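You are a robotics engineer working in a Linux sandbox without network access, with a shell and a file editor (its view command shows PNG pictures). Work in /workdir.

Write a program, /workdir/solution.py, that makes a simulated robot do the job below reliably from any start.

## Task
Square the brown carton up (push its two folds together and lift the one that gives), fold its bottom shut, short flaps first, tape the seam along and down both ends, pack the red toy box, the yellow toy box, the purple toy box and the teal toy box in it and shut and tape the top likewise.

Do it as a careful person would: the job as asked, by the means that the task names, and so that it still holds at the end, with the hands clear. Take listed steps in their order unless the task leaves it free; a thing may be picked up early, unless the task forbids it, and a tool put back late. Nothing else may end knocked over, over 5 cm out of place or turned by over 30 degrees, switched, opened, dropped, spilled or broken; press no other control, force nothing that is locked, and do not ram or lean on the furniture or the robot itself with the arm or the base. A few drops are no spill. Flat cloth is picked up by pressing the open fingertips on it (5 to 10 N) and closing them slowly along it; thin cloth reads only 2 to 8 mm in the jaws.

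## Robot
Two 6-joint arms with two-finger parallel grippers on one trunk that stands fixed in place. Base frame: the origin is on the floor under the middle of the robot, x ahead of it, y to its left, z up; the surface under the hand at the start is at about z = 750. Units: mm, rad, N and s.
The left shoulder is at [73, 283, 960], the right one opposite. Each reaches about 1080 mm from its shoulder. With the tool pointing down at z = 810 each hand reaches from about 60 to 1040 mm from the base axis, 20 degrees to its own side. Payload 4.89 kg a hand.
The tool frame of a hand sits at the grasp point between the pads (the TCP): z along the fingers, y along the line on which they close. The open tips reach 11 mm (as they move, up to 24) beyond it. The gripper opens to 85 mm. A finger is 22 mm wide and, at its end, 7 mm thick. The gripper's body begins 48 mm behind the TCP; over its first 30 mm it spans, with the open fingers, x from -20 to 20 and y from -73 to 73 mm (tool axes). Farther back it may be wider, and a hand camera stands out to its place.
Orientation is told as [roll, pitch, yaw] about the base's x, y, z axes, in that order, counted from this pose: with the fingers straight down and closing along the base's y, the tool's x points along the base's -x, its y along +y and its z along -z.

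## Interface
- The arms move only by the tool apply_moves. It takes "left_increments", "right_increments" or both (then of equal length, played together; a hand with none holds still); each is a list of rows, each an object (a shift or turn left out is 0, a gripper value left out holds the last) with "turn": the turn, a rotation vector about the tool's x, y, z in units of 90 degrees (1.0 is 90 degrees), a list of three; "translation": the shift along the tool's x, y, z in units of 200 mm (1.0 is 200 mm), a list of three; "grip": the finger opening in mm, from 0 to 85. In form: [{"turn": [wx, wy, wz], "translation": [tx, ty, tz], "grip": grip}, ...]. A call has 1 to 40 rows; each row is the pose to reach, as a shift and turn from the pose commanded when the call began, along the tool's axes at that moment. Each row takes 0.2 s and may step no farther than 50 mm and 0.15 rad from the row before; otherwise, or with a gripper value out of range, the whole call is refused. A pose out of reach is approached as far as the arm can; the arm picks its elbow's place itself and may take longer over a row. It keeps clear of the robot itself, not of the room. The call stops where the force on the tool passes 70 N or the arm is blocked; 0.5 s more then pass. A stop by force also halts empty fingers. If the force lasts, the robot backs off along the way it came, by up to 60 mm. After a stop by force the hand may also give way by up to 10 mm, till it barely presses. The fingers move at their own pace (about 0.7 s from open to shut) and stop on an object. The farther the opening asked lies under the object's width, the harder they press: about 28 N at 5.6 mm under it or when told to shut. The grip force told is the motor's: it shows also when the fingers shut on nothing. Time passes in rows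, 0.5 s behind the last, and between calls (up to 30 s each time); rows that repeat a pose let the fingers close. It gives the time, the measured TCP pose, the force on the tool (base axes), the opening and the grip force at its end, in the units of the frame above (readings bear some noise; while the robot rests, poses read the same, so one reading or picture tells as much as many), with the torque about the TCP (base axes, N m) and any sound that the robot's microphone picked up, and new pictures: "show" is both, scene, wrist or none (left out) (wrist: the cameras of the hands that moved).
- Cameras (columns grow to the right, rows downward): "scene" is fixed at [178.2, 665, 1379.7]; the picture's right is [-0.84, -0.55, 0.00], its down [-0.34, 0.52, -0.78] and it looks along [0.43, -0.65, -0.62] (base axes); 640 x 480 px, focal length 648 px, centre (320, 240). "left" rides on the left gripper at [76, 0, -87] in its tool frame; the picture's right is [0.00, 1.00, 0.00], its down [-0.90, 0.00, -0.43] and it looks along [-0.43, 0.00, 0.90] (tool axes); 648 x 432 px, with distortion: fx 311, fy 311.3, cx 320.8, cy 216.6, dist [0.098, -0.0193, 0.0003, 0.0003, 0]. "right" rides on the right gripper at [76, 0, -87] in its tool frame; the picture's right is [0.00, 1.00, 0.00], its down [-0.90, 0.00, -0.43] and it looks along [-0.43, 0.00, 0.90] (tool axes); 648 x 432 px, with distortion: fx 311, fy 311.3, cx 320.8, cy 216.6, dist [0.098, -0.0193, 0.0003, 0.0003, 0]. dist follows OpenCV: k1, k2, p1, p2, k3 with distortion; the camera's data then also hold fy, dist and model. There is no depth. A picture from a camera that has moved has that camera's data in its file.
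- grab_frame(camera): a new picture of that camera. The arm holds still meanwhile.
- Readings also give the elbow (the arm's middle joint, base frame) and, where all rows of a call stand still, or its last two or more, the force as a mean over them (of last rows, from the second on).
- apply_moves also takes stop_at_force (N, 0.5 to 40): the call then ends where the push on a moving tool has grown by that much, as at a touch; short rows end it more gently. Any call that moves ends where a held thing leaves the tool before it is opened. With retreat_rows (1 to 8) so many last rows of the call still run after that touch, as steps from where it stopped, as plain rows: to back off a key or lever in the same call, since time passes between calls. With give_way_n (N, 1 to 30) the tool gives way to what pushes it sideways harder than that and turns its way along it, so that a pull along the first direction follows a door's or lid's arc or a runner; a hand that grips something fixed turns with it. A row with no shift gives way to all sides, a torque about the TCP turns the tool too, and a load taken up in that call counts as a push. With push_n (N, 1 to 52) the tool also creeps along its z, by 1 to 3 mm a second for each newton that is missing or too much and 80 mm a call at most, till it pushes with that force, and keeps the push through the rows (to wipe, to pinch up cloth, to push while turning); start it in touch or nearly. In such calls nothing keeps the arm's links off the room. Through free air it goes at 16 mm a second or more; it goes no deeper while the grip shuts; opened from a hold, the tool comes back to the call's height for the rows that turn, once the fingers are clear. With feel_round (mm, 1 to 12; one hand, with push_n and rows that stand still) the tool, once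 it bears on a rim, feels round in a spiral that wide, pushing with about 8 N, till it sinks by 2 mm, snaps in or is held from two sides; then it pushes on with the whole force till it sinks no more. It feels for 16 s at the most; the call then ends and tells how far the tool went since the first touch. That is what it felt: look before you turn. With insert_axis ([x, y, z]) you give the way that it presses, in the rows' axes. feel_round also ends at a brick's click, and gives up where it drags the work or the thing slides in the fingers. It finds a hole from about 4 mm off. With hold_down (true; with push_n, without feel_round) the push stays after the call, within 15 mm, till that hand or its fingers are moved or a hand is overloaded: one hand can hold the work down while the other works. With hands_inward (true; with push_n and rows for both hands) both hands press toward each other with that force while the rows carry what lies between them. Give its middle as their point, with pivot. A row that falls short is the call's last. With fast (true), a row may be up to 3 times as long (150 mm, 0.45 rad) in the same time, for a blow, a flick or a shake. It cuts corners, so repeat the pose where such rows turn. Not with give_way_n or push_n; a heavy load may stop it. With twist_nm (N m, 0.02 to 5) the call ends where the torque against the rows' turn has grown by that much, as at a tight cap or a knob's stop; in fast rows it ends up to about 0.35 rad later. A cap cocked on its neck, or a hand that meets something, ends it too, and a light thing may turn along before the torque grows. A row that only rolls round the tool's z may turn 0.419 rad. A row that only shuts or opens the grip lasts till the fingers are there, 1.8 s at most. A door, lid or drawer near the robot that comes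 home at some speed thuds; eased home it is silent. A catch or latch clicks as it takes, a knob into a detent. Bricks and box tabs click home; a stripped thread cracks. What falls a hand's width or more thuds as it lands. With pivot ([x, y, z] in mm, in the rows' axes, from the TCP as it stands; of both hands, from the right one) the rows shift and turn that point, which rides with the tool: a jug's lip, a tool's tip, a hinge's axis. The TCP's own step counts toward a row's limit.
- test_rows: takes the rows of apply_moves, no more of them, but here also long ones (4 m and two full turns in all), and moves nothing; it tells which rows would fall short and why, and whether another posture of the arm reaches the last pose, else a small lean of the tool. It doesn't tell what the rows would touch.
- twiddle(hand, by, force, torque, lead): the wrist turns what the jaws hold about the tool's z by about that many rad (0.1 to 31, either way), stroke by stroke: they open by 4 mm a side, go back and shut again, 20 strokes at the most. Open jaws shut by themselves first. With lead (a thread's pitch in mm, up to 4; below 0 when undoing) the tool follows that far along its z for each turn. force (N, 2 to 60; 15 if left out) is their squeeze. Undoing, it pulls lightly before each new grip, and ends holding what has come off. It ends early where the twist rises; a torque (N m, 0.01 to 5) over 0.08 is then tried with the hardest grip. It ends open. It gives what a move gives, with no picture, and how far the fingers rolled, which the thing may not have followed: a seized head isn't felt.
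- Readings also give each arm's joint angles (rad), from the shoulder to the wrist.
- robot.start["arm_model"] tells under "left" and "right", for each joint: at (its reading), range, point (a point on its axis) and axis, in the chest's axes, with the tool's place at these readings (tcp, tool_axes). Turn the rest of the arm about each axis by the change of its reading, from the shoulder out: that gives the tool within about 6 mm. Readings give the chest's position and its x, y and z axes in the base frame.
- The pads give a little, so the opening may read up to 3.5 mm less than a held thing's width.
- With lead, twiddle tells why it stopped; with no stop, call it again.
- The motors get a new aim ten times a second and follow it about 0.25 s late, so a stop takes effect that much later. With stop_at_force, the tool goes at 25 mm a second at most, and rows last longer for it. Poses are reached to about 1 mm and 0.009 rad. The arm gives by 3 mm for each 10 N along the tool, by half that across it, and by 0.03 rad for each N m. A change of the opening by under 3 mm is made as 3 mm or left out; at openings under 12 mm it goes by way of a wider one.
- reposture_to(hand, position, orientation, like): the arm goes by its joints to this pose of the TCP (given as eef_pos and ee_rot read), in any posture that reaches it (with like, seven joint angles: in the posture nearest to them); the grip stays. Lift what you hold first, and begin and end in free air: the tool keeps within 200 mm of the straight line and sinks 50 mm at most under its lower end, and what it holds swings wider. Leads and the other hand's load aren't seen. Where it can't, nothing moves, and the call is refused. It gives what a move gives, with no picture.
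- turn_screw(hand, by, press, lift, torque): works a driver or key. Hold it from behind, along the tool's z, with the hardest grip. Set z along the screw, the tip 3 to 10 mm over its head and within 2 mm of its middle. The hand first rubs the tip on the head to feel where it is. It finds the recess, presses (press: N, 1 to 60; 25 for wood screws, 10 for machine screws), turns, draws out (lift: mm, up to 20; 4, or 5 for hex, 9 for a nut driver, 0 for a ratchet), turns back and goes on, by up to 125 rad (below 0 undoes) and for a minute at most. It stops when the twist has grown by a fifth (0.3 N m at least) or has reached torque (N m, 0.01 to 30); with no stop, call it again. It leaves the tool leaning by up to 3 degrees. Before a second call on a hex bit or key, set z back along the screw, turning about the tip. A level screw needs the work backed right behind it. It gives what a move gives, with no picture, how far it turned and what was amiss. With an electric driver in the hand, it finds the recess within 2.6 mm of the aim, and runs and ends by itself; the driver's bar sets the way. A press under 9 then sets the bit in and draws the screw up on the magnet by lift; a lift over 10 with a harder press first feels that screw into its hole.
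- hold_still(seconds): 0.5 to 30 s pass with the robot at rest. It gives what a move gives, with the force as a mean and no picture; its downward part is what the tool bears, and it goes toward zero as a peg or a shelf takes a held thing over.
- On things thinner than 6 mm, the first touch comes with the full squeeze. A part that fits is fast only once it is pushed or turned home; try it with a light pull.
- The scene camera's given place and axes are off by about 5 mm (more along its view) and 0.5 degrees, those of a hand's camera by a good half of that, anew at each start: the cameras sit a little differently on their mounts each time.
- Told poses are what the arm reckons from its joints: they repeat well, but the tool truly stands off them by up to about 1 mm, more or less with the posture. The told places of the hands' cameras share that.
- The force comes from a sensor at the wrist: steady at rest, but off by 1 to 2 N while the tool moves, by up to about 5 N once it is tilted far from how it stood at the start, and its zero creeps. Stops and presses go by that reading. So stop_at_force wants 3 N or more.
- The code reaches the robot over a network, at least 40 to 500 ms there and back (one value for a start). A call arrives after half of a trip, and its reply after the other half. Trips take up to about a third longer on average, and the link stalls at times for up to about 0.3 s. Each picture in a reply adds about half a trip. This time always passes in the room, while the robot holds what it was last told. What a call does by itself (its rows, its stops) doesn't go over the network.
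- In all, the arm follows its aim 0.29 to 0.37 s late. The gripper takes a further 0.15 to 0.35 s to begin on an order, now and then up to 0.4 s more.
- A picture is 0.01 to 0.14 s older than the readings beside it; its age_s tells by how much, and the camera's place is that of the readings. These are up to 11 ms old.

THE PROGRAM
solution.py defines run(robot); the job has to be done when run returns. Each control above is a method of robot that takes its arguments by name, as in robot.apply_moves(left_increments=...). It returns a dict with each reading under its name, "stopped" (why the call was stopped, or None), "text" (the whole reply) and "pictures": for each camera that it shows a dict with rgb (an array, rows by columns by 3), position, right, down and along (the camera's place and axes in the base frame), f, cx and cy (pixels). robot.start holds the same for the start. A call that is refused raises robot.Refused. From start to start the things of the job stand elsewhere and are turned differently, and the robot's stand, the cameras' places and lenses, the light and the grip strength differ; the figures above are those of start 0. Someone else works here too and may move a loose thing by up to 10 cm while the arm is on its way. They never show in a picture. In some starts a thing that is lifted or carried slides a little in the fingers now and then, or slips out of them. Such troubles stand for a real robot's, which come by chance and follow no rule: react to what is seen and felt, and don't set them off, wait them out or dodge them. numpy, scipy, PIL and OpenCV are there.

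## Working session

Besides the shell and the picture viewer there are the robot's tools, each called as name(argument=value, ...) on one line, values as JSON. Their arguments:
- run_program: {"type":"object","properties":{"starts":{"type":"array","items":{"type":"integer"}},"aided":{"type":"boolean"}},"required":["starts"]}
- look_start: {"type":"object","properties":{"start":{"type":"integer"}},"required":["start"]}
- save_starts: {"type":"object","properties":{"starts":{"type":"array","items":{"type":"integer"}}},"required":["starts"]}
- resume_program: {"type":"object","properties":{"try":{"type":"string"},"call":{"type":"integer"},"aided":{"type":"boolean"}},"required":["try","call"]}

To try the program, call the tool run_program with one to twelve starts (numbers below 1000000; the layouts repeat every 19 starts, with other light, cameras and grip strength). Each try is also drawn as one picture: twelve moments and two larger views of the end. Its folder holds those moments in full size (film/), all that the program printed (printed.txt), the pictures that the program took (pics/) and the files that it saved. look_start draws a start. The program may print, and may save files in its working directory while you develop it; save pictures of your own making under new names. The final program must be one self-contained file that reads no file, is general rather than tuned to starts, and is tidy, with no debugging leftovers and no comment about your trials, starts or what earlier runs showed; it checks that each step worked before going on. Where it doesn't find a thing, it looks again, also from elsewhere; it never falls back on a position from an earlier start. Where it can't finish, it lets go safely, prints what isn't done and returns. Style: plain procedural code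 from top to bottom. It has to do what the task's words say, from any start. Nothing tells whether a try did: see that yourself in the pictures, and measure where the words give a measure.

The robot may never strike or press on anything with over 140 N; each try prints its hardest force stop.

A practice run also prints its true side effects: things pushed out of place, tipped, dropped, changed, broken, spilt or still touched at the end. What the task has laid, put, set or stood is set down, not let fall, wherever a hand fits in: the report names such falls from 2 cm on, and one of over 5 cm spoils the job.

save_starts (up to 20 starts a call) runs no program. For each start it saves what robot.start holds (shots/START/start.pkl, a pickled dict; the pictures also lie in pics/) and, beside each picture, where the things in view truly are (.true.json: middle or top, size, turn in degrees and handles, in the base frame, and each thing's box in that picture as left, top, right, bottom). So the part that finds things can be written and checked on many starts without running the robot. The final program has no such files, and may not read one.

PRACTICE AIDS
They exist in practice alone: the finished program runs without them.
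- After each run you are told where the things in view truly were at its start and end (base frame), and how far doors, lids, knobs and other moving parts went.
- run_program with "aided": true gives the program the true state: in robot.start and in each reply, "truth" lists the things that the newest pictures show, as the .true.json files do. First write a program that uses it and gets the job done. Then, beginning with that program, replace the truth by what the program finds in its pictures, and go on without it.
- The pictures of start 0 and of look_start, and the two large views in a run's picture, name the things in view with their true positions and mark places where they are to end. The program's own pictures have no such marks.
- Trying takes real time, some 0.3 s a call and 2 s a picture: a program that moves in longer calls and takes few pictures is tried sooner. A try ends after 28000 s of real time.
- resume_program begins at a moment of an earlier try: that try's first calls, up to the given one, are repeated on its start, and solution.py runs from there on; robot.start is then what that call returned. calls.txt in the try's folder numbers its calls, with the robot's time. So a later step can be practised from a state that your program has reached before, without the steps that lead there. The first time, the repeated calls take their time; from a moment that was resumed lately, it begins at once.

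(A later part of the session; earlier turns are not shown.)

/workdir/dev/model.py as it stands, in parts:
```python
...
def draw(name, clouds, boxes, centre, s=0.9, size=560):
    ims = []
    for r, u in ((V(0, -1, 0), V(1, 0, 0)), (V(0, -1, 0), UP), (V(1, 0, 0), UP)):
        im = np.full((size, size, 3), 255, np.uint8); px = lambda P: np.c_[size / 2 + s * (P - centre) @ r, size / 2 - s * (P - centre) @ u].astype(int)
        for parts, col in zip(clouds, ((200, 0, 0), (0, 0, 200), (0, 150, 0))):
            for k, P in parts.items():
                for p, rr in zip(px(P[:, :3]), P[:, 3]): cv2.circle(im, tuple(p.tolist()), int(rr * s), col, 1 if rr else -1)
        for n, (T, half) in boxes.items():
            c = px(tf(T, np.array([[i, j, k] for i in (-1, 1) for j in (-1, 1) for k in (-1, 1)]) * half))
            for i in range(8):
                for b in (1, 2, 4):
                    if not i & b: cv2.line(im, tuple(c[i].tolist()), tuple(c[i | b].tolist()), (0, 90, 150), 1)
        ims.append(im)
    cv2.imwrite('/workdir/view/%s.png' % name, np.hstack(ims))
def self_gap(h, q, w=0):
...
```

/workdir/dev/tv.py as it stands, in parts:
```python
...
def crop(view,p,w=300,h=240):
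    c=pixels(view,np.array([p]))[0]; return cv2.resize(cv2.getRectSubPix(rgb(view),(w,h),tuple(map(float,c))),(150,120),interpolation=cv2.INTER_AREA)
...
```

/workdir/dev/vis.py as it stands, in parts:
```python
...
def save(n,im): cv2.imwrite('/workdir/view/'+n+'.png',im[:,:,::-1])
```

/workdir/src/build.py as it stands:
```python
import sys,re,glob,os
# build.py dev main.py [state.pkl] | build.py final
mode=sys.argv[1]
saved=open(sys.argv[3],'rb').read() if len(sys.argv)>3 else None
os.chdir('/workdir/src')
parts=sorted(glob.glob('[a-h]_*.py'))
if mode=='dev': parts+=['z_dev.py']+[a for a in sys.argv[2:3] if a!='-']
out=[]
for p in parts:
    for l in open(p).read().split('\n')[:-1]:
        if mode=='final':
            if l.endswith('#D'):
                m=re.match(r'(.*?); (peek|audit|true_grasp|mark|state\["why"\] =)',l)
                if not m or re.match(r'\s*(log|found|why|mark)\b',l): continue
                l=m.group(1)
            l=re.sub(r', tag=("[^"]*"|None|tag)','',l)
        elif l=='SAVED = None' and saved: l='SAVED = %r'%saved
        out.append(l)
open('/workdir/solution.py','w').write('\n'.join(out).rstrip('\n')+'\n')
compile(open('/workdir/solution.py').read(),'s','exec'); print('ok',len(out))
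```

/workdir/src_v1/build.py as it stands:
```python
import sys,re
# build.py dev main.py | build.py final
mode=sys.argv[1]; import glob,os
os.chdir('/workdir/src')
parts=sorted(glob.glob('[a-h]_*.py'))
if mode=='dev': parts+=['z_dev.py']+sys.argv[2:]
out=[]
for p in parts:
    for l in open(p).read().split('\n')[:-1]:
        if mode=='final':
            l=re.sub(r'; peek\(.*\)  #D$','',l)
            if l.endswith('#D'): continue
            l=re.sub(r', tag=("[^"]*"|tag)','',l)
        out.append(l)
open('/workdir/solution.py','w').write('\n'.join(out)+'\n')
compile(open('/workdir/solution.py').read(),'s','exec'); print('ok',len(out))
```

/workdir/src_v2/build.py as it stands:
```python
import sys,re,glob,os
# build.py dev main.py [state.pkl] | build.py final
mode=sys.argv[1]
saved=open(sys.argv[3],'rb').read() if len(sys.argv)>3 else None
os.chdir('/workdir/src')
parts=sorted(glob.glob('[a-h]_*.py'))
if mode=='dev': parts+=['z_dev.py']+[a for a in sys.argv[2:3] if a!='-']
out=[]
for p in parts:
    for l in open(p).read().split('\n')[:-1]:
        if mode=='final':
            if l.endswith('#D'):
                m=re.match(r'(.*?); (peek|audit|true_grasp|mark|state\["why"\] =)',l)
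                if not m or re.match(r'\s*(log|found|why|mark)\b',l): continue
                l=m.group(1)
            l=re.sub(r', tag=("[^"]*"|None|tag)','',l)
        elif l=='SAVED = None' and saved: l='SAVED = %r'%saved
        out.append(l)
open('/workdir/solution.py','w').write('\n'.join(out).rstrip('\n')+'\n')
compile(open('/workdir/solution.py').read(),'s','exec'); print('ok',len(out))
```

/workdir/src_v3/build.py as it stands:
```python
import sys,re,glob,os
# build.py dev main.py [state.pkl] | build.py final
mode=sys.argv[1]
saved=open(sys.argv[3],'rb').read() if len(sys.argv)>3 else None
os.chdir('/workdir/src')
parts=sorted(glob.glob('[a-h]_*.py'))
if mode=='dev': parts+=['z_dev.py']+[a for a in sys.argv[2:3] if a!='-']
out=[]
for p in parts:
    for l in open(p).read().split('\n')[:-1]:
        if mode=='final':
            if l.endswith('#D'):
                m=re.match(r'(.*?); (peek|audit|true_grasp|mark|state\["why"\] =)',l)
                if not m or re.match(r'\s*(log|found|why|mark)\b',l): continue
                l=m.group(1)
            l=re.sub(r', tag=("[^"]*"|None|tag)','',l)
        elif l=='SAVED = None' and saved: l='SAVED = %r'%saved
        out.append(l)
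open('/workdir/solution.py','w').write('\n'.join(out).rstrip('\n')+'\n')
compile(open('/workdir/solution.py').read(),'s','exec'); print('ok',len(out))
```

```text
truly, at the end (base frame, mm): brown carton middle [554.0, -274.0, 802.0], turned -120.0 degrees; brown carton right top flap middle [451.0, -298.0, 849.0], turned to 89.7 degrees (shut 90.0, open 0.0); brown carton right wall middle [431.0, -331.0, 802.0], turned to 90.2 degrees (shut 90.0, open 0.0); red tape gun middle [537.0, -569.0, 779.0], turned 9.0 degrees
truly, parts that move: brown carton back top flap turns from 90 (shut) to 0 (open) degrees: 0 at the start, -0.1 to 90.3 on the way, 90 at the end; brown carton front top flap turns from 90 (shut) to 0 (open) degrees: 0 at the start, -0.2 to 90.2 on the way, 90 at the end; brown carton left top flap turns from 90 (shut) to 0 (open) degrees: 0 at the start, 0 to 90 on the way, 89.7 at the end; brown carton back wall turns from 90 (shut) to 0 (open) degrees: 178 at the start, 45 to 178 on the way, 89.8 at the end; brown carton left wall turns from 90 (shut) to 0 (open) degrees: 2 at the start, 2 to 135 on the way, 90.2 at the end; brown carton back bottom flap turns from 90 (shut) to 0 (open) degrees: 0 at the start, 0 to 90.3 on the way, 90 at the end; brown carton front bottom flap turns from 90 (shut) to 0 (open) degrees: 0 at the start, 0 to 90.3 on the way, 89.9 at the end; brown carton left bottom flap turns from 90 (shut) to 0 (open) degrees: 0 at the start, 0 to 91.4 on the way, 89.7 at the end
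Done: find the things on the table
Done: square the carton up
Done: stand it bottom up
Done: fold its bottom shut
Done: tape its bottom
Done: put the tape gun back
Done: turn the carton over
Done: pack the red toy box
Done: pack the yellow toy box
Done: pack the purple toy box
Done: pack the teal toy box
Done: fold its top shut
Done: tape its top
Done: put the tape gun back

start 211: the program ran to its end; ended at 1466 s after 628 calls; force stops 0; side effects: none; picture: runs/082_start211/film.png
truly, at the start (base frame, mm): brown carton middle [465.0, -271.0, 752.0], turned -82.0 degrees; red toy box middle [378.0, -39.0, 770.0], turned -92.0 degrees; brown carton inside top [421.0, -278.0, 828.0], turned -82.0 degrees; yellow toy box middle [462.0, 96.0, 770.0], turned 48.0 degrees; purple toy box middle [540.0, -29.0, 770.0], turned 79.0 degrees; teal toy box middle [649.0, 79.0, 770.0], turned 26.0 degrees; brown carton back top flap middle [574.0, -408.0, 761.0], turned to 0.0 degrees (shut 90.0, open 0.0); brown carton back wall middle [486.0, -420.0, 761.0], turned to 178.0 degrees (shut 90.0, open 0.0); brown carton right wall middle [490.0, -455.0, 754.0], turned to 2.0 degrees (shut 90.0, open 0.0); brown carton back bottom flap middle [398.0, -432.0, 761.0], turned to 0.0 degrees (shut 90.0, open 0.0); brown carton right bottom flap middle [406.0, -466.0, 754.0], turned to -0.0 degrees (shut 90.0, open 0.0); brown carton front top flap middle [553.0, -259.0, 752.0], turned to 0.0 degrees (shut 90.0, open 0.0); brown carton left top flap middle [544.0, -225.0, 758.0], turned to 0.0 degrees (shut 90.0, open 0.0); red tape gun middle [516.0, -671.0, 779.0], turned 10.0 degrees; leaflet middle [811.0, -278.0, 883.0], turned -88.0 degrees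; brown carton left wall middle [460.0, -237.0, 758.0], turned to 2.0 degrees (shut 90.0, open 0.0)
truly, at the end (base frame, mm): brown carton middle [536.0, -402.0, 802.0], turned -131.0 degrees; brown carton right top flap middle [429.0, -408.0, 849.0], turned to 89.7 degrees (shut 90.0, open 0.0); brown carton right wall middle [404.0, -437.0, 802.0], turned to 89.4 degrees (shut 90.0, open 0.0); brown carton front top flap middle [507.0, -377.0, 853.0], turned to 90.0 degrees (shut 90.0, open 0.0); brown carton back top flap middle [448.0, -328.0, 853.0], turned to 90.0 degrees (shut 90.0, open 0.0); red tape gun middle [534.0, -671.0, 779.0], turned 9.0 degrees; brown carton back wall middle [419.0, -303.0, 802.0], turned to 90.6 degrees (shut 90.0, open 0.0); brown carton left top flap middle [526.0, -297.0, 849.0], turned to 89.7 degrees (shut 90.0, open 0.0)
truly, parts that move: brown carton back top flap turns from 90 (shut) to 0 (open) degrees: 0 at the start, 0 to 90.3 on the way, 90 at the end; brown carton back wall turns from 90 (shut) to 0 (open) degrees: 178 at the start, 45 to 178 on the way, 90.6 at the end; brown carton right wall turns from 90 (shut) to 0 (open) degrees: 2 at the start, 2 to 135 on the way, 89.4 at the end; brown carton back bottom flap turns from 90 (shut) to 0 (open) degrees: 0 at the start, -0.1 to 90.3 on the way, 90 at the end; brown carton right bottom flap turns from 90 (shut) to 0 (open) degrees: -0 at the start, -0 to 90.6 on the way, 89.7 at the end; brown carton front top flap turns from 90 (shut) to 0 (open) degrees: 0 at the start, 0 to 90.3 on the way, 90 at the end; brown carton left top flap turns from 90 (shut) to 0 (open) degrees: 0 at the start, 0 to 90 on the way, 89.7 at the end; brown carton left wall turns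 from 90 (shut) to 0 (open) degrees: 2 at the start, 2 to 135 on the way, 89.4 at the end
Done: find the things on the table
Done: square the carton up
Done: stand it bottom up
Done: fold its bottom shut
Done: tape its bottom
Done: put the tape gun back
Done: turn the carton over
Done: pack the red toy box
Done: pack the yellow toy box
Done: pack the purple toy box
Done: pack the teal toy box
Done: fold its top shut
Done: tape its top
Done: put the tape gun back
```

```bash
cd /workdir; ls runs/082_start200 runs/082_start200/film; ls runs/082_start200/pics | grep png | tr '\n' ' '; cat runs/082_start200/pics/$(ls runs/082_start200/pics | grep json | tail -1); cat dev/mont.py; head -5 runs/082_start200/calls.txt
```

```text
runs/082_start200:
calls.txt
film
film.png
pics
printed.txt
solution.py

runs/082_start200/film:
00_0s.png
01_50s.png
02_108s.png
03_174s.png
04_290s.png
05_439s.png
06_589s.png
07_699s.png
08_835s.png
09_1026s.png
10_1217s.png
11_1445s.png
000_left.png 000_right.png 000_scene.png 002_scene.png 003_left.png 004_right.png 007_right.png 009_left.png 014_left.png 017_right.png 021_right.png 025_left.png 026_right.png 040_left.png 041_right.png 059_left.png 061_right.png 063_scene.png 064_left.png 065_right.png 068_left.png 069_right.png 083_left.png 084_right.png 096_left.png 097_right.png 100_scene.png 101_left.png 102_right.png 104_left.png 105_right.png 116_left.png 117_right.png 157_left.png 158_right.png 160_scene.png 161_left.png 162_right.png 164_left.png 165_right.png 169_right.png 172_right.png 185_left.png 271_left.png 272_right.png 275_right.png 279_left.png 280_right.png 282_scene.png 283_left.png 284_right.png 286_left.png 287_right.png 297_left.png 298_right.png 308_left.png 309_right.png 312_scene.png 313_left.png 314_right.png 316_left.png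 317_right.png 328_left.png 329_right.png 331_scene.png 332_left.png 333_right.png 335_left.png 336_right.png 338_left.png 342_left.png 347_left.png 368_left.png 369_right.png 371_left.png 373_scene.png 374_left.png 375_right.png 377_left.png 378_right.png 380_left.png 384_left.png 389_left.png 408_left.png 409_right.png 411_left.png 413_scene.png 414_left.png 415_right.png 417_left.png 418_right.png 420_left.png 424_left.png 430_left.png 454_left.png 455_right.png 457_left.png 459_scene.png 460_left.png 461_right.png 463_left.png 464_right.png 466_left.png 471_left.png 477_left.png 498_left.png 499_right.png 501_left.png 503_left.png 504_right.png 506_scene.png 507_left.png 508_right.png 510_left.png 511_right.png 522_left.png 523_right.png 561_left.png 562_right.png 564_scene.png 565_left.png 566_right.png 568_left.png 569_right.png 571_right.png 574_right.png 584_left.png 665_left.png 666_right.png 668_right.png {"position": [340.6, -565.1, 1165.3], "right": [0.0017, 1.0, 0.0049], "down": [0.9536, -0.003, 0.301], "along": [0.301, 0.004, -0.9536], "f": 311.0, "cx": 320.8, "cy": 216.6, "fy": 311.3, "dist": [0.098, -0.0193, 0.0003, 0.0003, 0], "model": "radial", "age_s": 0.103}import sys,glob
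from PIL import Image, ImageDraw
# mont.py out cols scale files...
out,cols,sc=sys.argv[1],int(sys.argv[2]),float(sys.argv[3])
fs=sys.argv[4:]
ims=[Image.open(f).convert('RGB') for f in fs]
w=int(max(i.width for i in ims)*sc);h=int(max(i.height for i in ims)*sc)
W=Image.new('RGB',(w*cols,h*((len(ims)+cols-1)//cols)))
for k,(i,f) in enumerate(zip(ims,fs)):
    i=i.resize((int(i.width*sc),int(i.height*sc)),Image.LANCZOS)
    ImageDraw.Draw(i).text((3,3),f.split('/')[-1],fill=(255,255,0))
    W.paste(i,((k%cols)*w,(k//cols)*h))
W.save('/workdir/view/'+out+'.png')
1 2.8 s apply_moves
2 3.0 s grab_frame
3 3.4 s grab_frame
4 3.8 s grab_frame
5 10.6 s apply_moves
```

```bash
cd /workdir; cat > dev/ver.py <<'E'
# ver.py RUNPREFIX first count: bottom tape (both ends), contents, top tape (both ends) of runs of the final build
import sys,glob,os,re,json,numpy as np
from PIL import Image, ImageDraw
runs=sorted(glob.glob('/workdir/runs/%s_start*'%sys.argv[1]))[int(sys.argv[2]):][:int(sys.argv[3])]
w,h=310,250
W=Image.new('RGB',(5*w,h*len(runs)))
for r,d in enumerate(runs):
    ps=sorted((int(f.split('_')[0]),f.split('_')[1][0],f) for f in os.listdir(d+'/pics') if f.endswith('png'))
    groups=[]
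    for n,c,f in ps:
        if groups and n-groups[-1][-1][0]==1: groups[-1].append((n,c,f))
        else: groups.append([(n,c,f)])
    code=''.join({'lr':'P','l':'l','r':'r'}.get(''.join(g[1] for g in G),'S') for G in groups)
    ins=[m.start()+1 for m in re.finditer('(?=Pl+P)',code)][-1]
    while code[ins+1]=='l': ins+=1
    top=code.rindex('P')
    bottom=[m.start() for m in re.finditer('(?=PrP)',code[:ins])][0]
    for k,f in enumerate([groups[bottom][0][2],groups[bottom][1][2],groups[ins][0][2],groups[top][0][2],groups[top][1][2]]):
        im=Image.open(d+'/pics/'+f).convert('RGB').crop((150,10,500,292)).resize((w,h),Image.LANCZOS)
        a=np.asarray(im,float); im=Image.fromarray(np.clip(a*min(2,190/np.percentile(a,92)),0,255).astype('uint8'))
        ImageDraw.Draw(im).text((3,3),d.split('start')[1]+' '+f,fill=(255,255,0))
        W.paste(im,(k*w,r*h))
W.save('/workdir/view/%s.png'%(sys.argv[4] if len(sys.argv)>4 else 'a'))
E
python3 dev/ver.py 082 0 6 a; python3 dev/ver.py 082 6 6 b
```

```text
Traceback (most recent call last):
  File "/workdir/dev/ver.py", line 17, in <module>
    bottom=[m.start() for m in re.finditer('(?=PrP)',code[:ins])][0]
           ~~~~~~~~~~~~~~~~~~~~~~~~~~~~~~~~~~~~~~~~~~~~~~~~~~~~~~^^^
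IndexError: list index out of range
```

View /workdir/view/a.png

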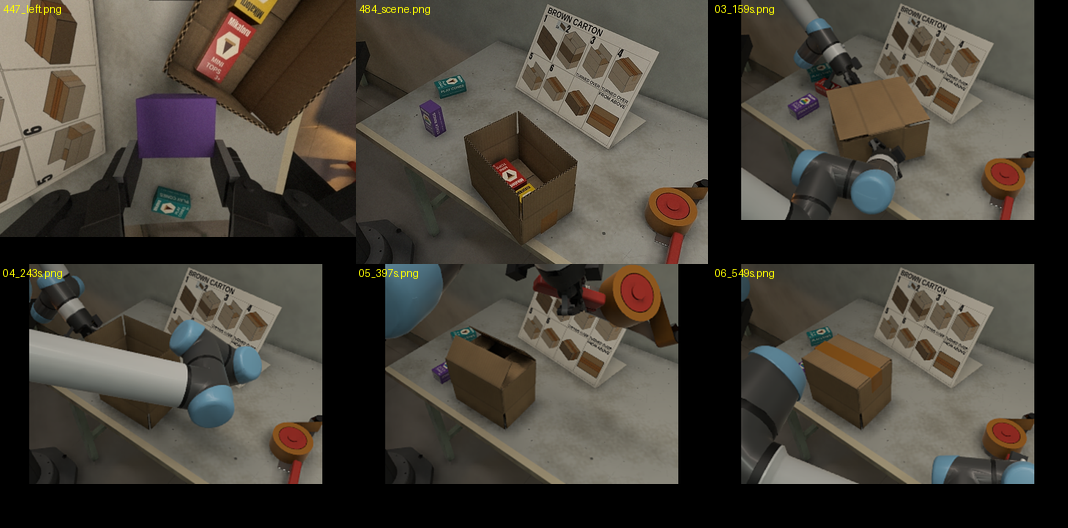

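View /workdir/view/b.png

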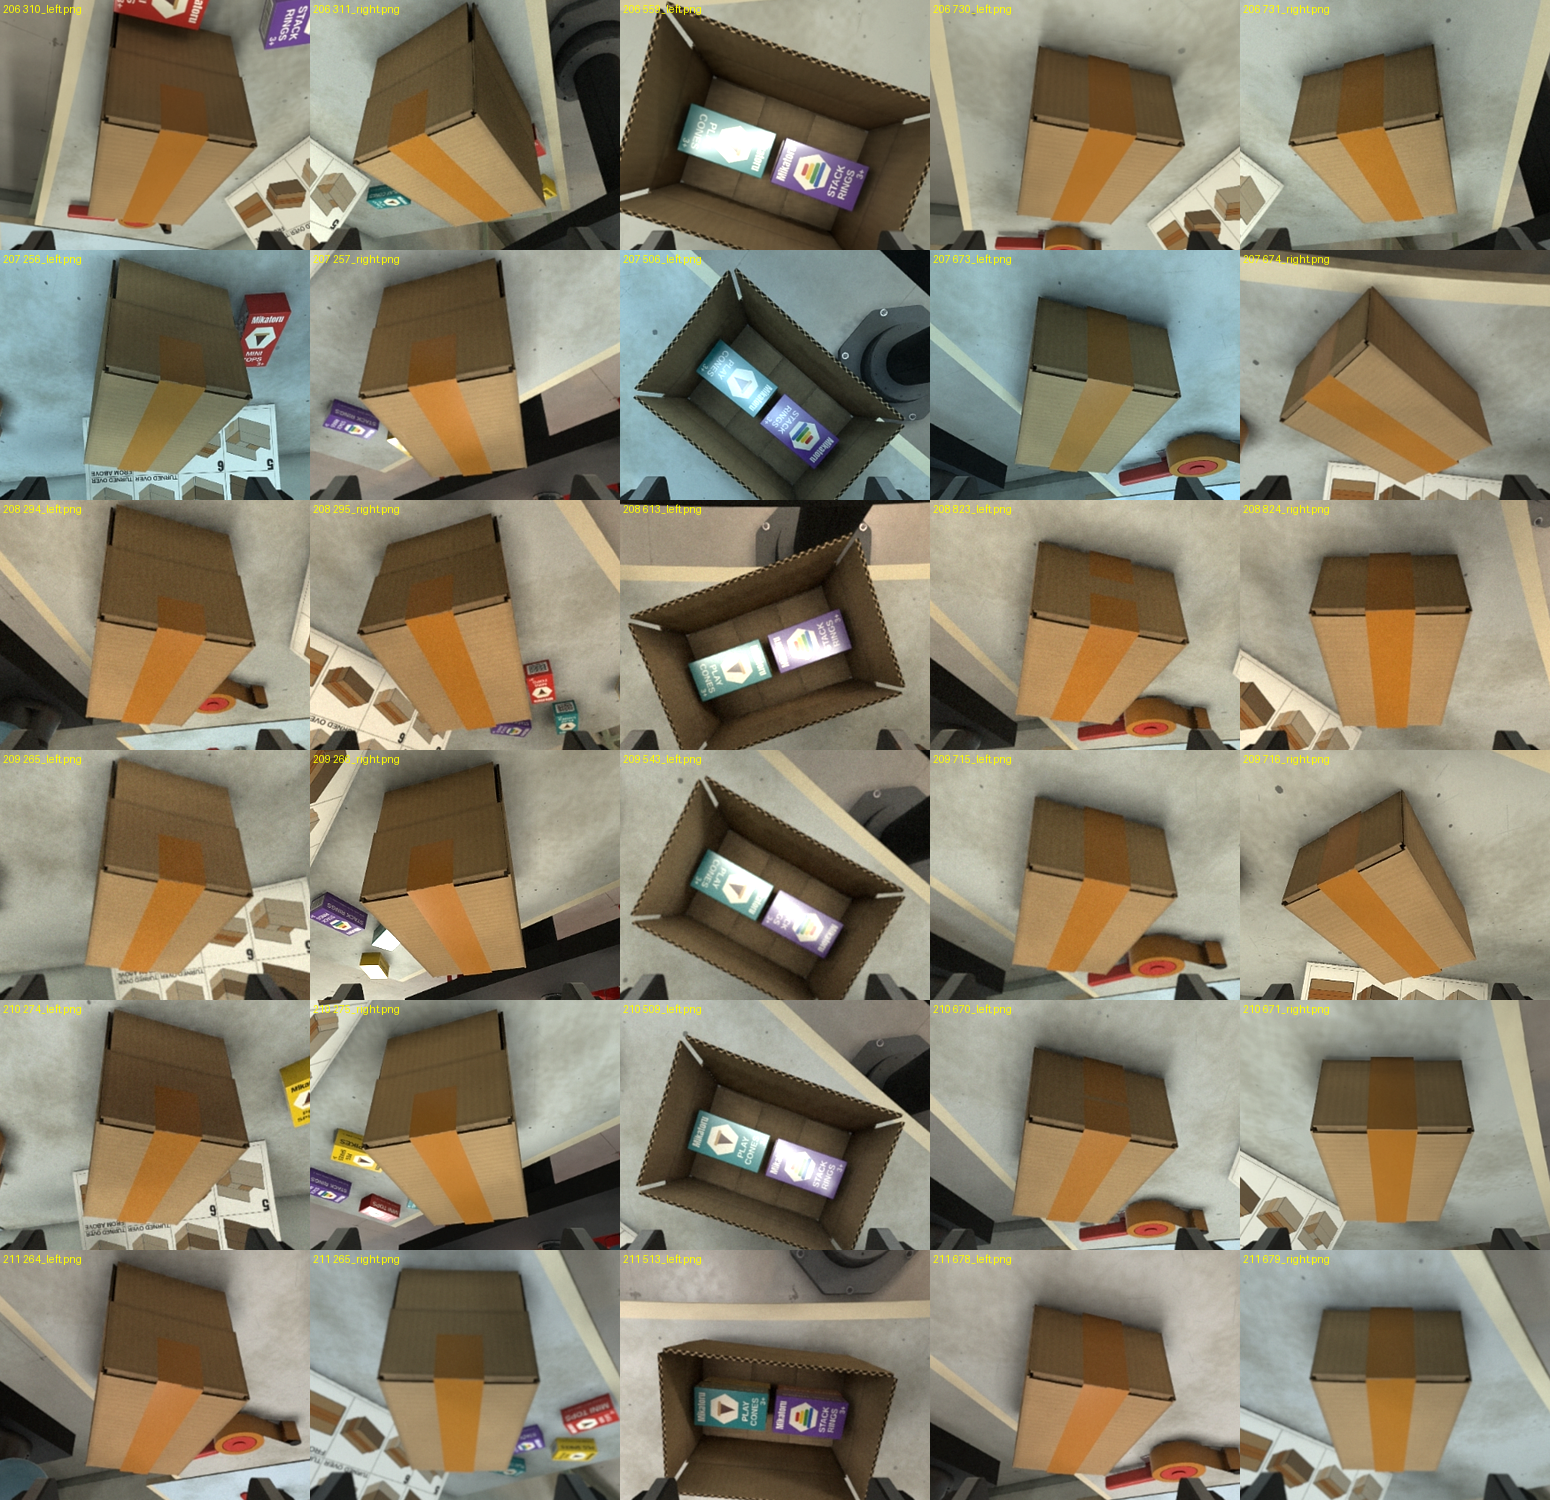

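```bash
cd /workdir; sed -i "s/re.finditer('(?=PrP)',code\[:ins\])\]\[0\]/re.finditer('(?=P[rS]+P)',code[:ins]) if 'r' in re.match('P[rS]+',code[m.start():])[0] and code[m.start()-1]=='l'][-1]/" dev/ver.py; python3 dev/ver.py 082 0 6 a && echo ok
```

```text
Traceback (most recent call last):
  File "/workdir/dev/ver.py", line 17, in <module>
    bottom=[m.start() for m in re.finditer('(?=P[rS]+P)',code[:ins]) if 'r' in re.match('P[rS]+',code[m.start():])[0] and code[m.start()-1]=='l'][-1]
           ~~~~~~~~~~~~~~~~~~~~~~~~~~~~~~~~~~~~~~~~~~~~~~~~~~~~~~~~~~~~~~~~~~~~~~~~~~~~~~~~~~~~~~~~~~~~~~~~~~~~~~~~~~~~~~~~~~~~~~~~~~~~~~~~~~~~~~^^^^
IndexError: list index out of range
```

View /workdir/view/a.png

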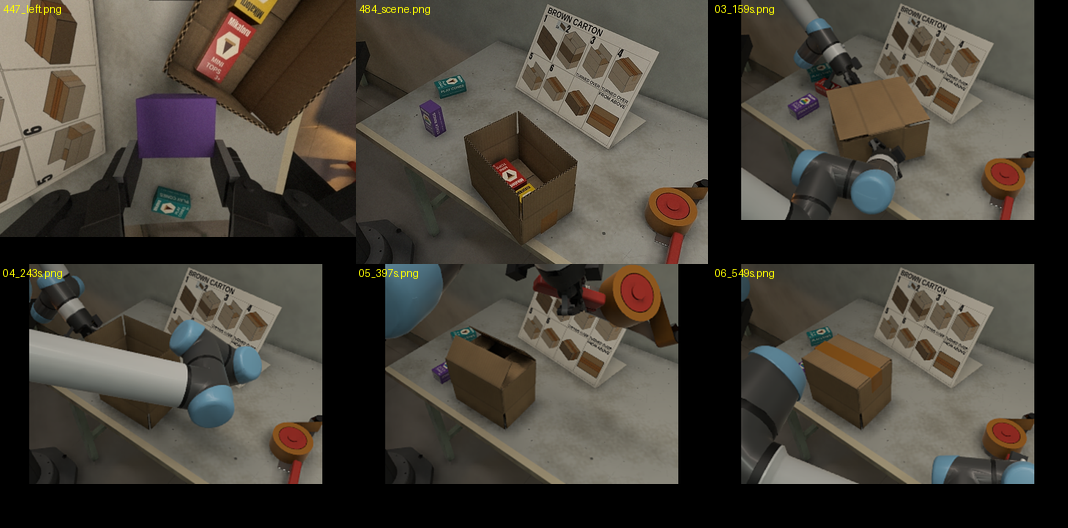

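```bash
cd /workdir; python3 - <<'E'
s=open('dev/ver.py').read()
import re
s=re.sub(r"    bottom=.*\n","    bottom=[i for i in range(1,ins) if code[i]=='P' and groups[i][0][0]-groups[i-1][-1][0]>55][-1]\n",s)
open('dev/ver.py','w').write(s)
E
rm view/a.png; python3 dev/ver.py 082 0 6 a && echo ok
```

```text
Traceback (most recent call last):
  File "/workdir/dev/ver.py", line 17, in <module>
    bottom=[i for i in range(1,ins) if code[i]=='P' and groups[i][0][0]-groups[i-1][-1][0]>55][-1]
           ~~~~~~~~~~~~~~~~~~~~~~~~~~~~~~~~~~~~~~~~~~~~~~~~~~~~~~~~~~~~~~~~~~~~~~~~~~~~~~~~~~~^^^^
IndexError: list index out of range
```

View /workdir/view/a.png

```text
The path /workdir/view/a.png does not exist. Please provide a valid path.
```

```bash
cd /workdir; sed -i "s/^    ins=/    print(d,code)\n    ins=/" dev/ver.py; python3 dev/ver.py 082 0 6 a 2>&1 | head -8; ls runs/082_start20[1-5]/pics | grep -c png
```

```text
/workdir/runs/082_start200 lrSSrllrrPPlrSPPPSPPPSPrrlPrPSPPPSPPSPlllPlSPlllPlSPlllPlSPlllPlPSPPPSPrrlPr
/workdir/runs/082_start201 lrSSrllrrPPPSPPPSPPPSPrrlPrPSPPPSPPSPllSPPlllPlSPlllPlSPlllPlSPlllPlPSPPPSPPrrlPr
/workdir/runs/082_start202 lrSSrllrrPPPSPPSPPPSPrrllrrPSPPPSPPSPlllPlSPlllPlSPllPlllllSPllPlllllSPlllPlSPlllPlPSPPPSPrrPrrSPrrrrlPr
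Traceback (most recent call last):
  File "/workdir/dev/ver.py", line 18, in <module>
    bottom=[i for i in range(1,ins) if code[i]=='P' and groups[i][0][0]-groups[i-1][-1][0]>55][-1]
           ~~~~~~~~~~~~~~~~~~~~~~~~~~~~~~~~~~~~~~~~~~~~~~~~~~~~~~~~~~~~~~~~~~~~~~~~~~~~~~~~~~~^^^^
IndexError: list index out of range
703
```

```bash
cd /workdir; sed -i "s/if groups and n-groups\[-1\]\[-1\]\[0\]==1:/if groups and (n-groups[-1][-1][0]==1 or (n-groups[-1][-1][0]==2 and c=='r' and groups[-1][-1][1]=='l')):/; /print(d,code)/d" dev/ver.py; python3 dev/ver.py 082 0 6 a && echo ok
```

```text
ok
```

View /workdir/view/a.png

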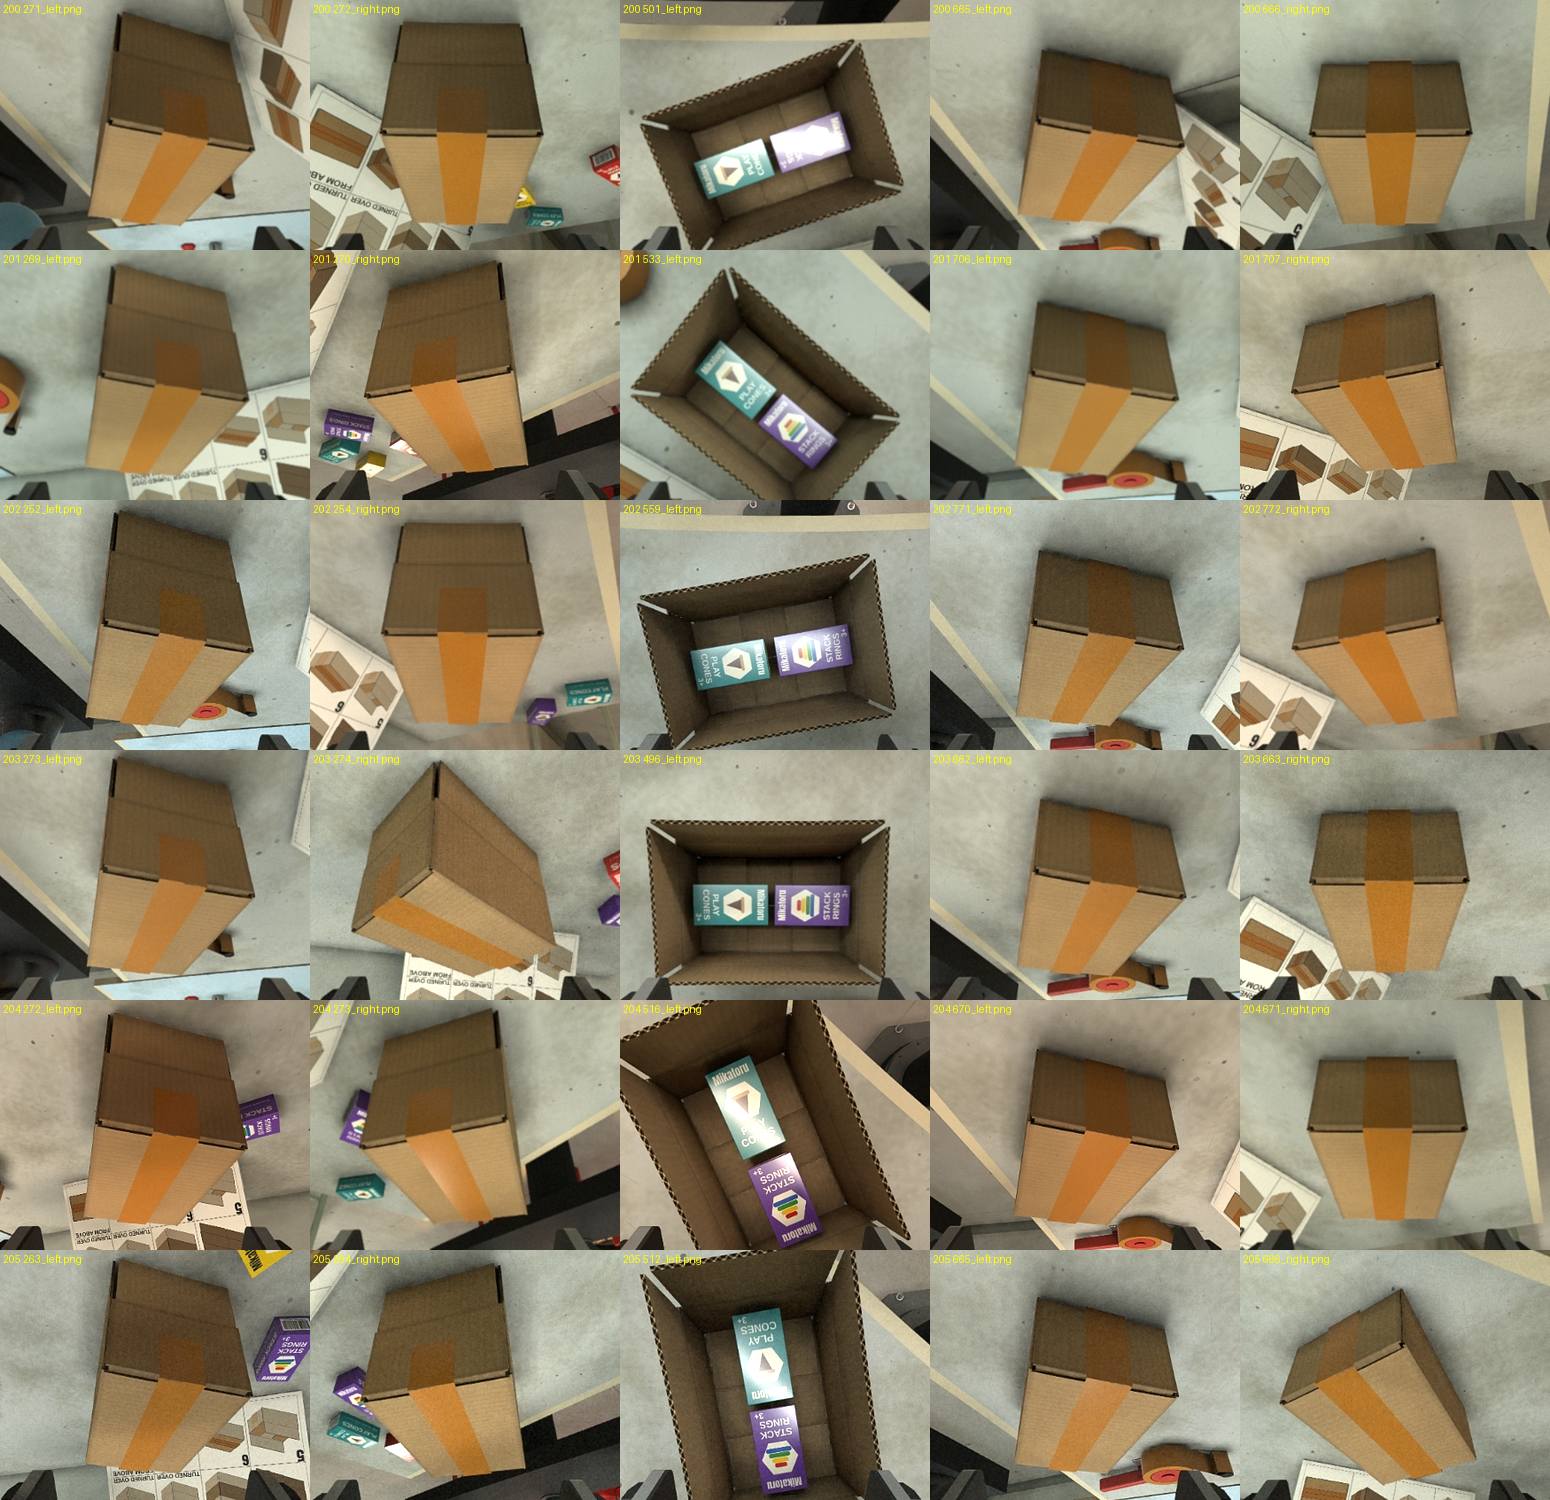

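```bash
cd /workdir; ls runs/082_start201/pics | grep png | sed -n 52,80p | tr '\n' ' '; echo; ls runs/082_start208/pics | grep png | sed -n 78,170p | tr '\n' ' '
```

```text
286_left.png 287_right.png 297_left.png 298_right.png 309_left.png 310_right.png 312_scene.png 313_left.png 314_right.png 316_left.png 317_right.png 327_left.png 328_right.png 331_scene.png 332_left.png 333_right.png 335_left.png 336_right.png 338_left.png 343_left.png 351_scene.png 352_left.png 353_right.png 355_left.png 356_right.png 366_left.png 367_right.png 369_left.png 373_left.png 
388_left.png 389_right.png 391_left.png 393_scene.png 394_left.png 395_right.png 397_left.png 398_right.png 400_left.png 405_left.png 411_left.png 430_left.png 431_right.png 433_left.png 436_scene.png 437_left.png 438_right.png 440_left.png 441_right.png 443_left.png 448_left.png 453_left.png 509_left.png 510_right.png 512_left.png 514_left.png 516_left.png 519_left.png 521_scene.png 522_left.png 523_right.png 525_left.png 526_right.png 528_left.png 532_left.png 538_left.png 563_left.png 564_right.png 566_left.png 568_scene.png 569_left.png 570_right.png 572_left.png 573_right.png 575_left.png 579_left.png 584_left.png 610_left.png 611_right.png 613_left.png 615_left.png 616_right.png 618_scene.png 619_left.png 620_right.png 622_left.png 623_right.png 643_left.png 644_right.png 647_scene.png 648_left.png 649_right.png 651_left.png 652_right.png 691_left.png 692_right.png 694_scene.png 695_left.png 696_right.png 698_left.png 699_right.png 701_right.png 704_right.png 714_left.png 715_right.png 717_right.png 719_right.png 721_scene.png 722_left.png 723_right.png 725_left.png 726_right.png 728_right.png 731_right.png 743_left.png 823_left.png 824_right.png 826_right.png 
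```

```bash
cd /workdir; p=runs/082_start201/pics; q=runs/082_start208/pics; python3 dev/mont.py out 3 0.7 $p/338_left.png $p/343_left.png $p/351_scene.png $q/448_left.png $q/453_left.png $q/512_left.png $q/521_scene.png $q/643_left.png $q/647_scene.png $q/743_left.png $q/823_left.png $q/294_left.png
```

```text
(no output)
```

View /workdir/view/out.png

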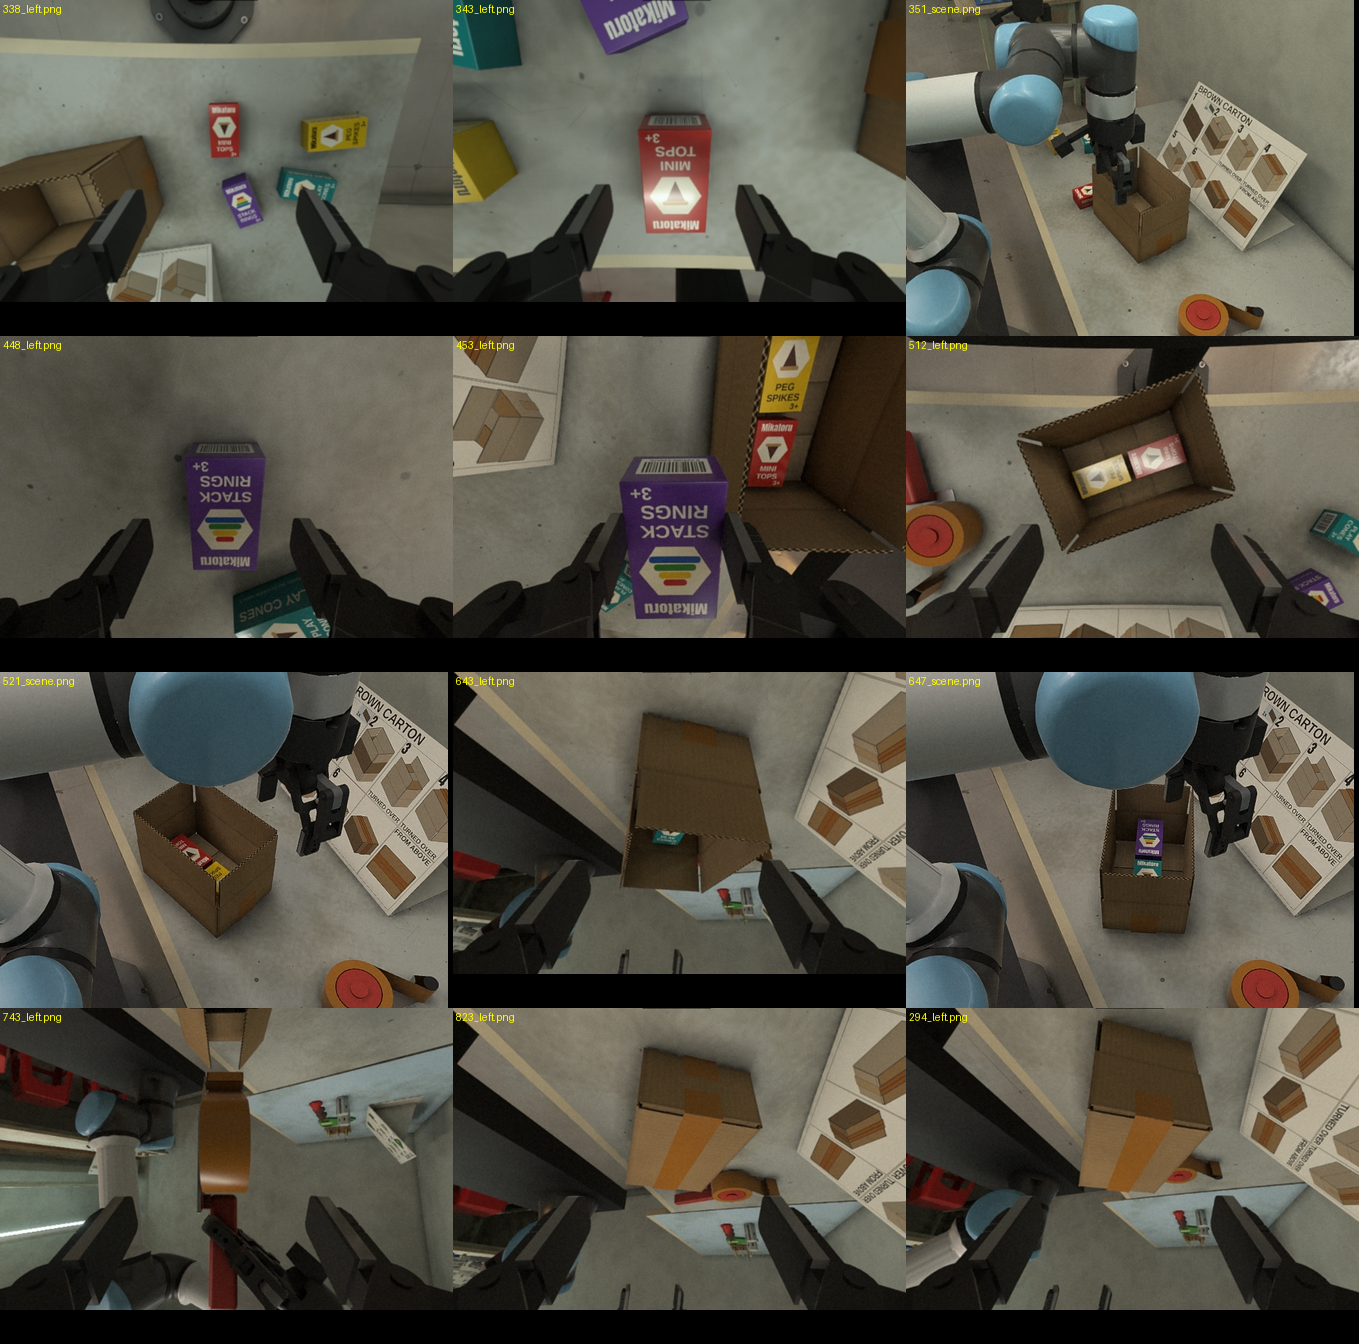

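```bash
cd /workdir/src; python3 build.py dev -
```

```text
ok 1879
```

run_program(starts=[201,208], aided=true)

```text
start 201: the program ran to its end; ended at 1468 s after 752 calls; force stops 0; side effects: none; picture: runs/083_start201/film.png
truly, at the start (base frame, mm): brown carton middle [560.0, -121.0, 752.0], turned -81.0 degrees; red toy box middle [446.0, 94.0, 770.0], turned 92.0 degrees; brown carton inside top [516.0, -128.0, 828.0], turned -81.0 degrees; yellow toy box middle [454.0, 290.0, 770.0], turned -174.0 degrees; purple toy box middle [594.0, 130.0, 770.0], turned 112.0 degrees; teal toy box middle [560.0, 254.0, 770.0], turned 172.0 degrees; brown carton left wall middle [555.0, -87.0, 758.0], turned to 2.0 degrees (shut 90.0, open 0.0); brown carton left bottom flap middle [471.0, -100.0, 758.0], turned to 0.0 degrees (shut 90.0, open 0.0); brown carton front bottom flap middle [472.0, -135.0, 752.0], turned to 0.0 degrees (shut 90.0, open 0.0); brown carton back wall middle [584.0, -269.0, 761.0], turned to 178.0 degrees (shut 90.0, open 0.0); brown carton back bottom flap middle [496.0, -283.0, 761.0], turned to 0.0 degrees (shut 90.0, open 0.0); brown carton left top flap middle [639.0, -73.0, 758.0], turned to 0.0 degrees (shut 90.0, open 0.0); brown carton front top flap middle [648.0, -107.0, 752.0], turned to 0.0 degrees (shut 90.0, open 0.0); brown carton right wall middle [589.0, -304.0, 754.0], turned to 2.0 degrees (shut 90.0, open 0.0); brown carton back top flap middle [671.0, -256.0, 761.0], turned to 0.0 degrees (shut 90.0, open 0.0); brown carton right bottom flap middle [505.0, -317.0, 754.0], turned to -0.0 degrees (shut 90.0, open 0.0)
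truly, at the end (base frame, mm): brown carton middle [599.0, -236.0, 802.0], turned -121.0 degrees; red tape gun middle [530.0, -517.0, 779.0], turned 9.0 degrees
truly, parts that move: brown carton left wall turns from 90 (shut) to 0 (open) degrees: 2 at the start, 2 to 135 on the way, 90.4 at the end; brown carton left bottom flap turns from 90 (shut) to 0 (open) degrees: 0 at the start, 0 to 91.5 on the way, 89.7 at the end; brown carton front bottom flap turns from 90 (shut) to 0 (open) degrees: 0 at the start, 0 to 90.3 on the way, 90 at the end; brown carton back wall turns from 90 (shut) to 0 (open) degrees: 178 at the start, 45 to 178 on the way, 89.6 at the end; brown carton back bottom flap turns from 90 (shut) to 0 (open) degrees: 0 at the start, 0 to 90.3 on the way, 90 at the end; brown carton left top flap turns from 90 (shut) to 0 (open) degrees: 0 at the start, 0 to 90 on the way, 89.7 at the end; brown carton front top flap turns from 90 (shut) to 0 (open) degrees: 0 at the start, -0.2 to 90.1 on the way, 90 at the end; brown carton right wall turns from 90 (shut) to 0 (open) degrees: 2 at the start, 2 to 135 on the way, 90.4 at the end
Done: find the things on the table
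Done: square the carton up
Done: stand it bottom up
Done: fold its bottom shut
Trouble: the tape gun slipped out of the fingers
Done: tape its bottom
Done: put the tape gun back
Done: turn the carton over
Done: pack the red toy box
Done: pack the yellow toy box
Trouble: the purple toy box slipped out of the fingers
Done: pack the purple toy box
Done: pack the teal toy box
Done: fold its top shut
Done: tape its top
Done: put the tape gun back

start 208: the program ran to its end; ended at 1572 s after 760 calls; force stops 0; side effects: none; picture: runs/083_start208/film.png
truly, at the start (base frame, mm): red toy box middle [481.0, 73.0, 770.0], turned -25.0 degrees; brown carton inside top [402.0, -99.0, 828.0], turned -101.0 degrees; yellow toy box middle [333.0, 246.0, 770.0], turned 55.0 degrees; purple toy box middle [636.0, 169.0, 770.0], turned 30.0 degrees; teal toy box middle [519.0, 245.0, 770.0], turned -30.0 degrees; brown carton back top flap middle [504.0, -272.0, 761.0], turned to 0.0 degrees (shut 90.0, open 0.0); brown carton front top flap middle [533.0, -125.0, 752.0], turned to 0.0 degrees (shut 90.0, open 0.0); brown carton back wall middle [417.0, -255.0, 761.0], turned to 178.0 degrees (shut 90.0, open 0.0); brown carton left top flap middle [536.0, -89.0, 758.0], turned to 0.0 degrees (shut 90.0, open 0.0); brown carton right top flap middle [494.0, -306.0, 754.0], turned to -0.0 degrees (shut 90.0, open 0.0); leaflet middle [771.0, -185.0, 883.0], turned -90.0 degrees; brown carton left wall middle [453.0, -73.0, 758.0], turned to 2.0 degrees (shut 90.0, open 0.0); brown carton right wall middle [410.0, -289.0, 754.0], turned to 2.0 degrees (shut 90.0, open 0.0); brown carton back bottom flap middle [330.0, -238.0, 761.0], turned to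 0.0 degrees (shut 90.0, open 0.0); brown carton front bottom flap middle [359.0, -91.0, 752.0], turned to 0.0 degrees (shut 90.0, open 0.0); brown carton left bottom flap middle [369.0, -57.0, 758.0], turned to 0.0 degrees (shut 90.0, open 0.0)
truly, at the end (base frame, mm): brown carton middle [516.0, -240.0, 802.0], turned -120.0 degrees; red tape gun middle [480.0, -521.0, 779.0], turned 10.0 degrees; brown carton right top flap middle [412.0, -266.0, 849.0], turned to 89.9 degrees (shut 90.0, open 0.0); brown carton right wall middle [393.0, -299.0, 802.0], turned to 89.5 degrees (shut 90.0, open 0.0)
truly, parts that move: brown carton back top flap turns from 90 (shut) to 0 (open) degrees: 0 at the start, 0 to 90.3 on the way, 90.2 at the end; brown carton front top flap turns from 90 (shut) to 0 (open) degrees: 0 at the start, -0.2 to 90.3 on the way, 90.2 at the end; brown carton back wall turns from 90 (shut) to 0 (open) degrees: 178 at the start, 45 to 178 on the way, 90.5 at the end; brown carton left top flap turns from 90 (shut) to 0 (open) degrees: 0 at the start, 0 to 90 on the way, 89.9 at the end; brown carton right top flap turns from 90 (shut) to 0 (open) degrees: -0 at the start, -0 to 90 on the way, 89.9 at the end; brown carton left wall turns from 90 (shut) to 0 (open) degrees: 2 at the start, 2 to 135 on the way, 89.5 at the end; brown carton right wall turns from 90 (shut) to 0 (open) degrees: 2 at the start, 2 to 135 on the way, 89.5 at the end; brown carton back bottom flap turns from 90 (shut) to 0 (open) degrees: 0 at the start, -0.1 to 90.3 on the way, 90 at the end
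Done: find the things on the table
Done: square the carton up
Done: stand it bottom up
Done: fold its bottom shut
Trouble: the tape gun slipped out of the fingers
Done: tape its bottom
Done: put the tape gun back
Done: turn the carton over
Done: pack the red toy box
Done: pack the yellow toy box
Done: pack the purple toy box
Done: pack the teal toy box
Trouble: the right arm does not reach its way
Done: fold its top shut
Done: tape its top
Done: put the tape gun back
```

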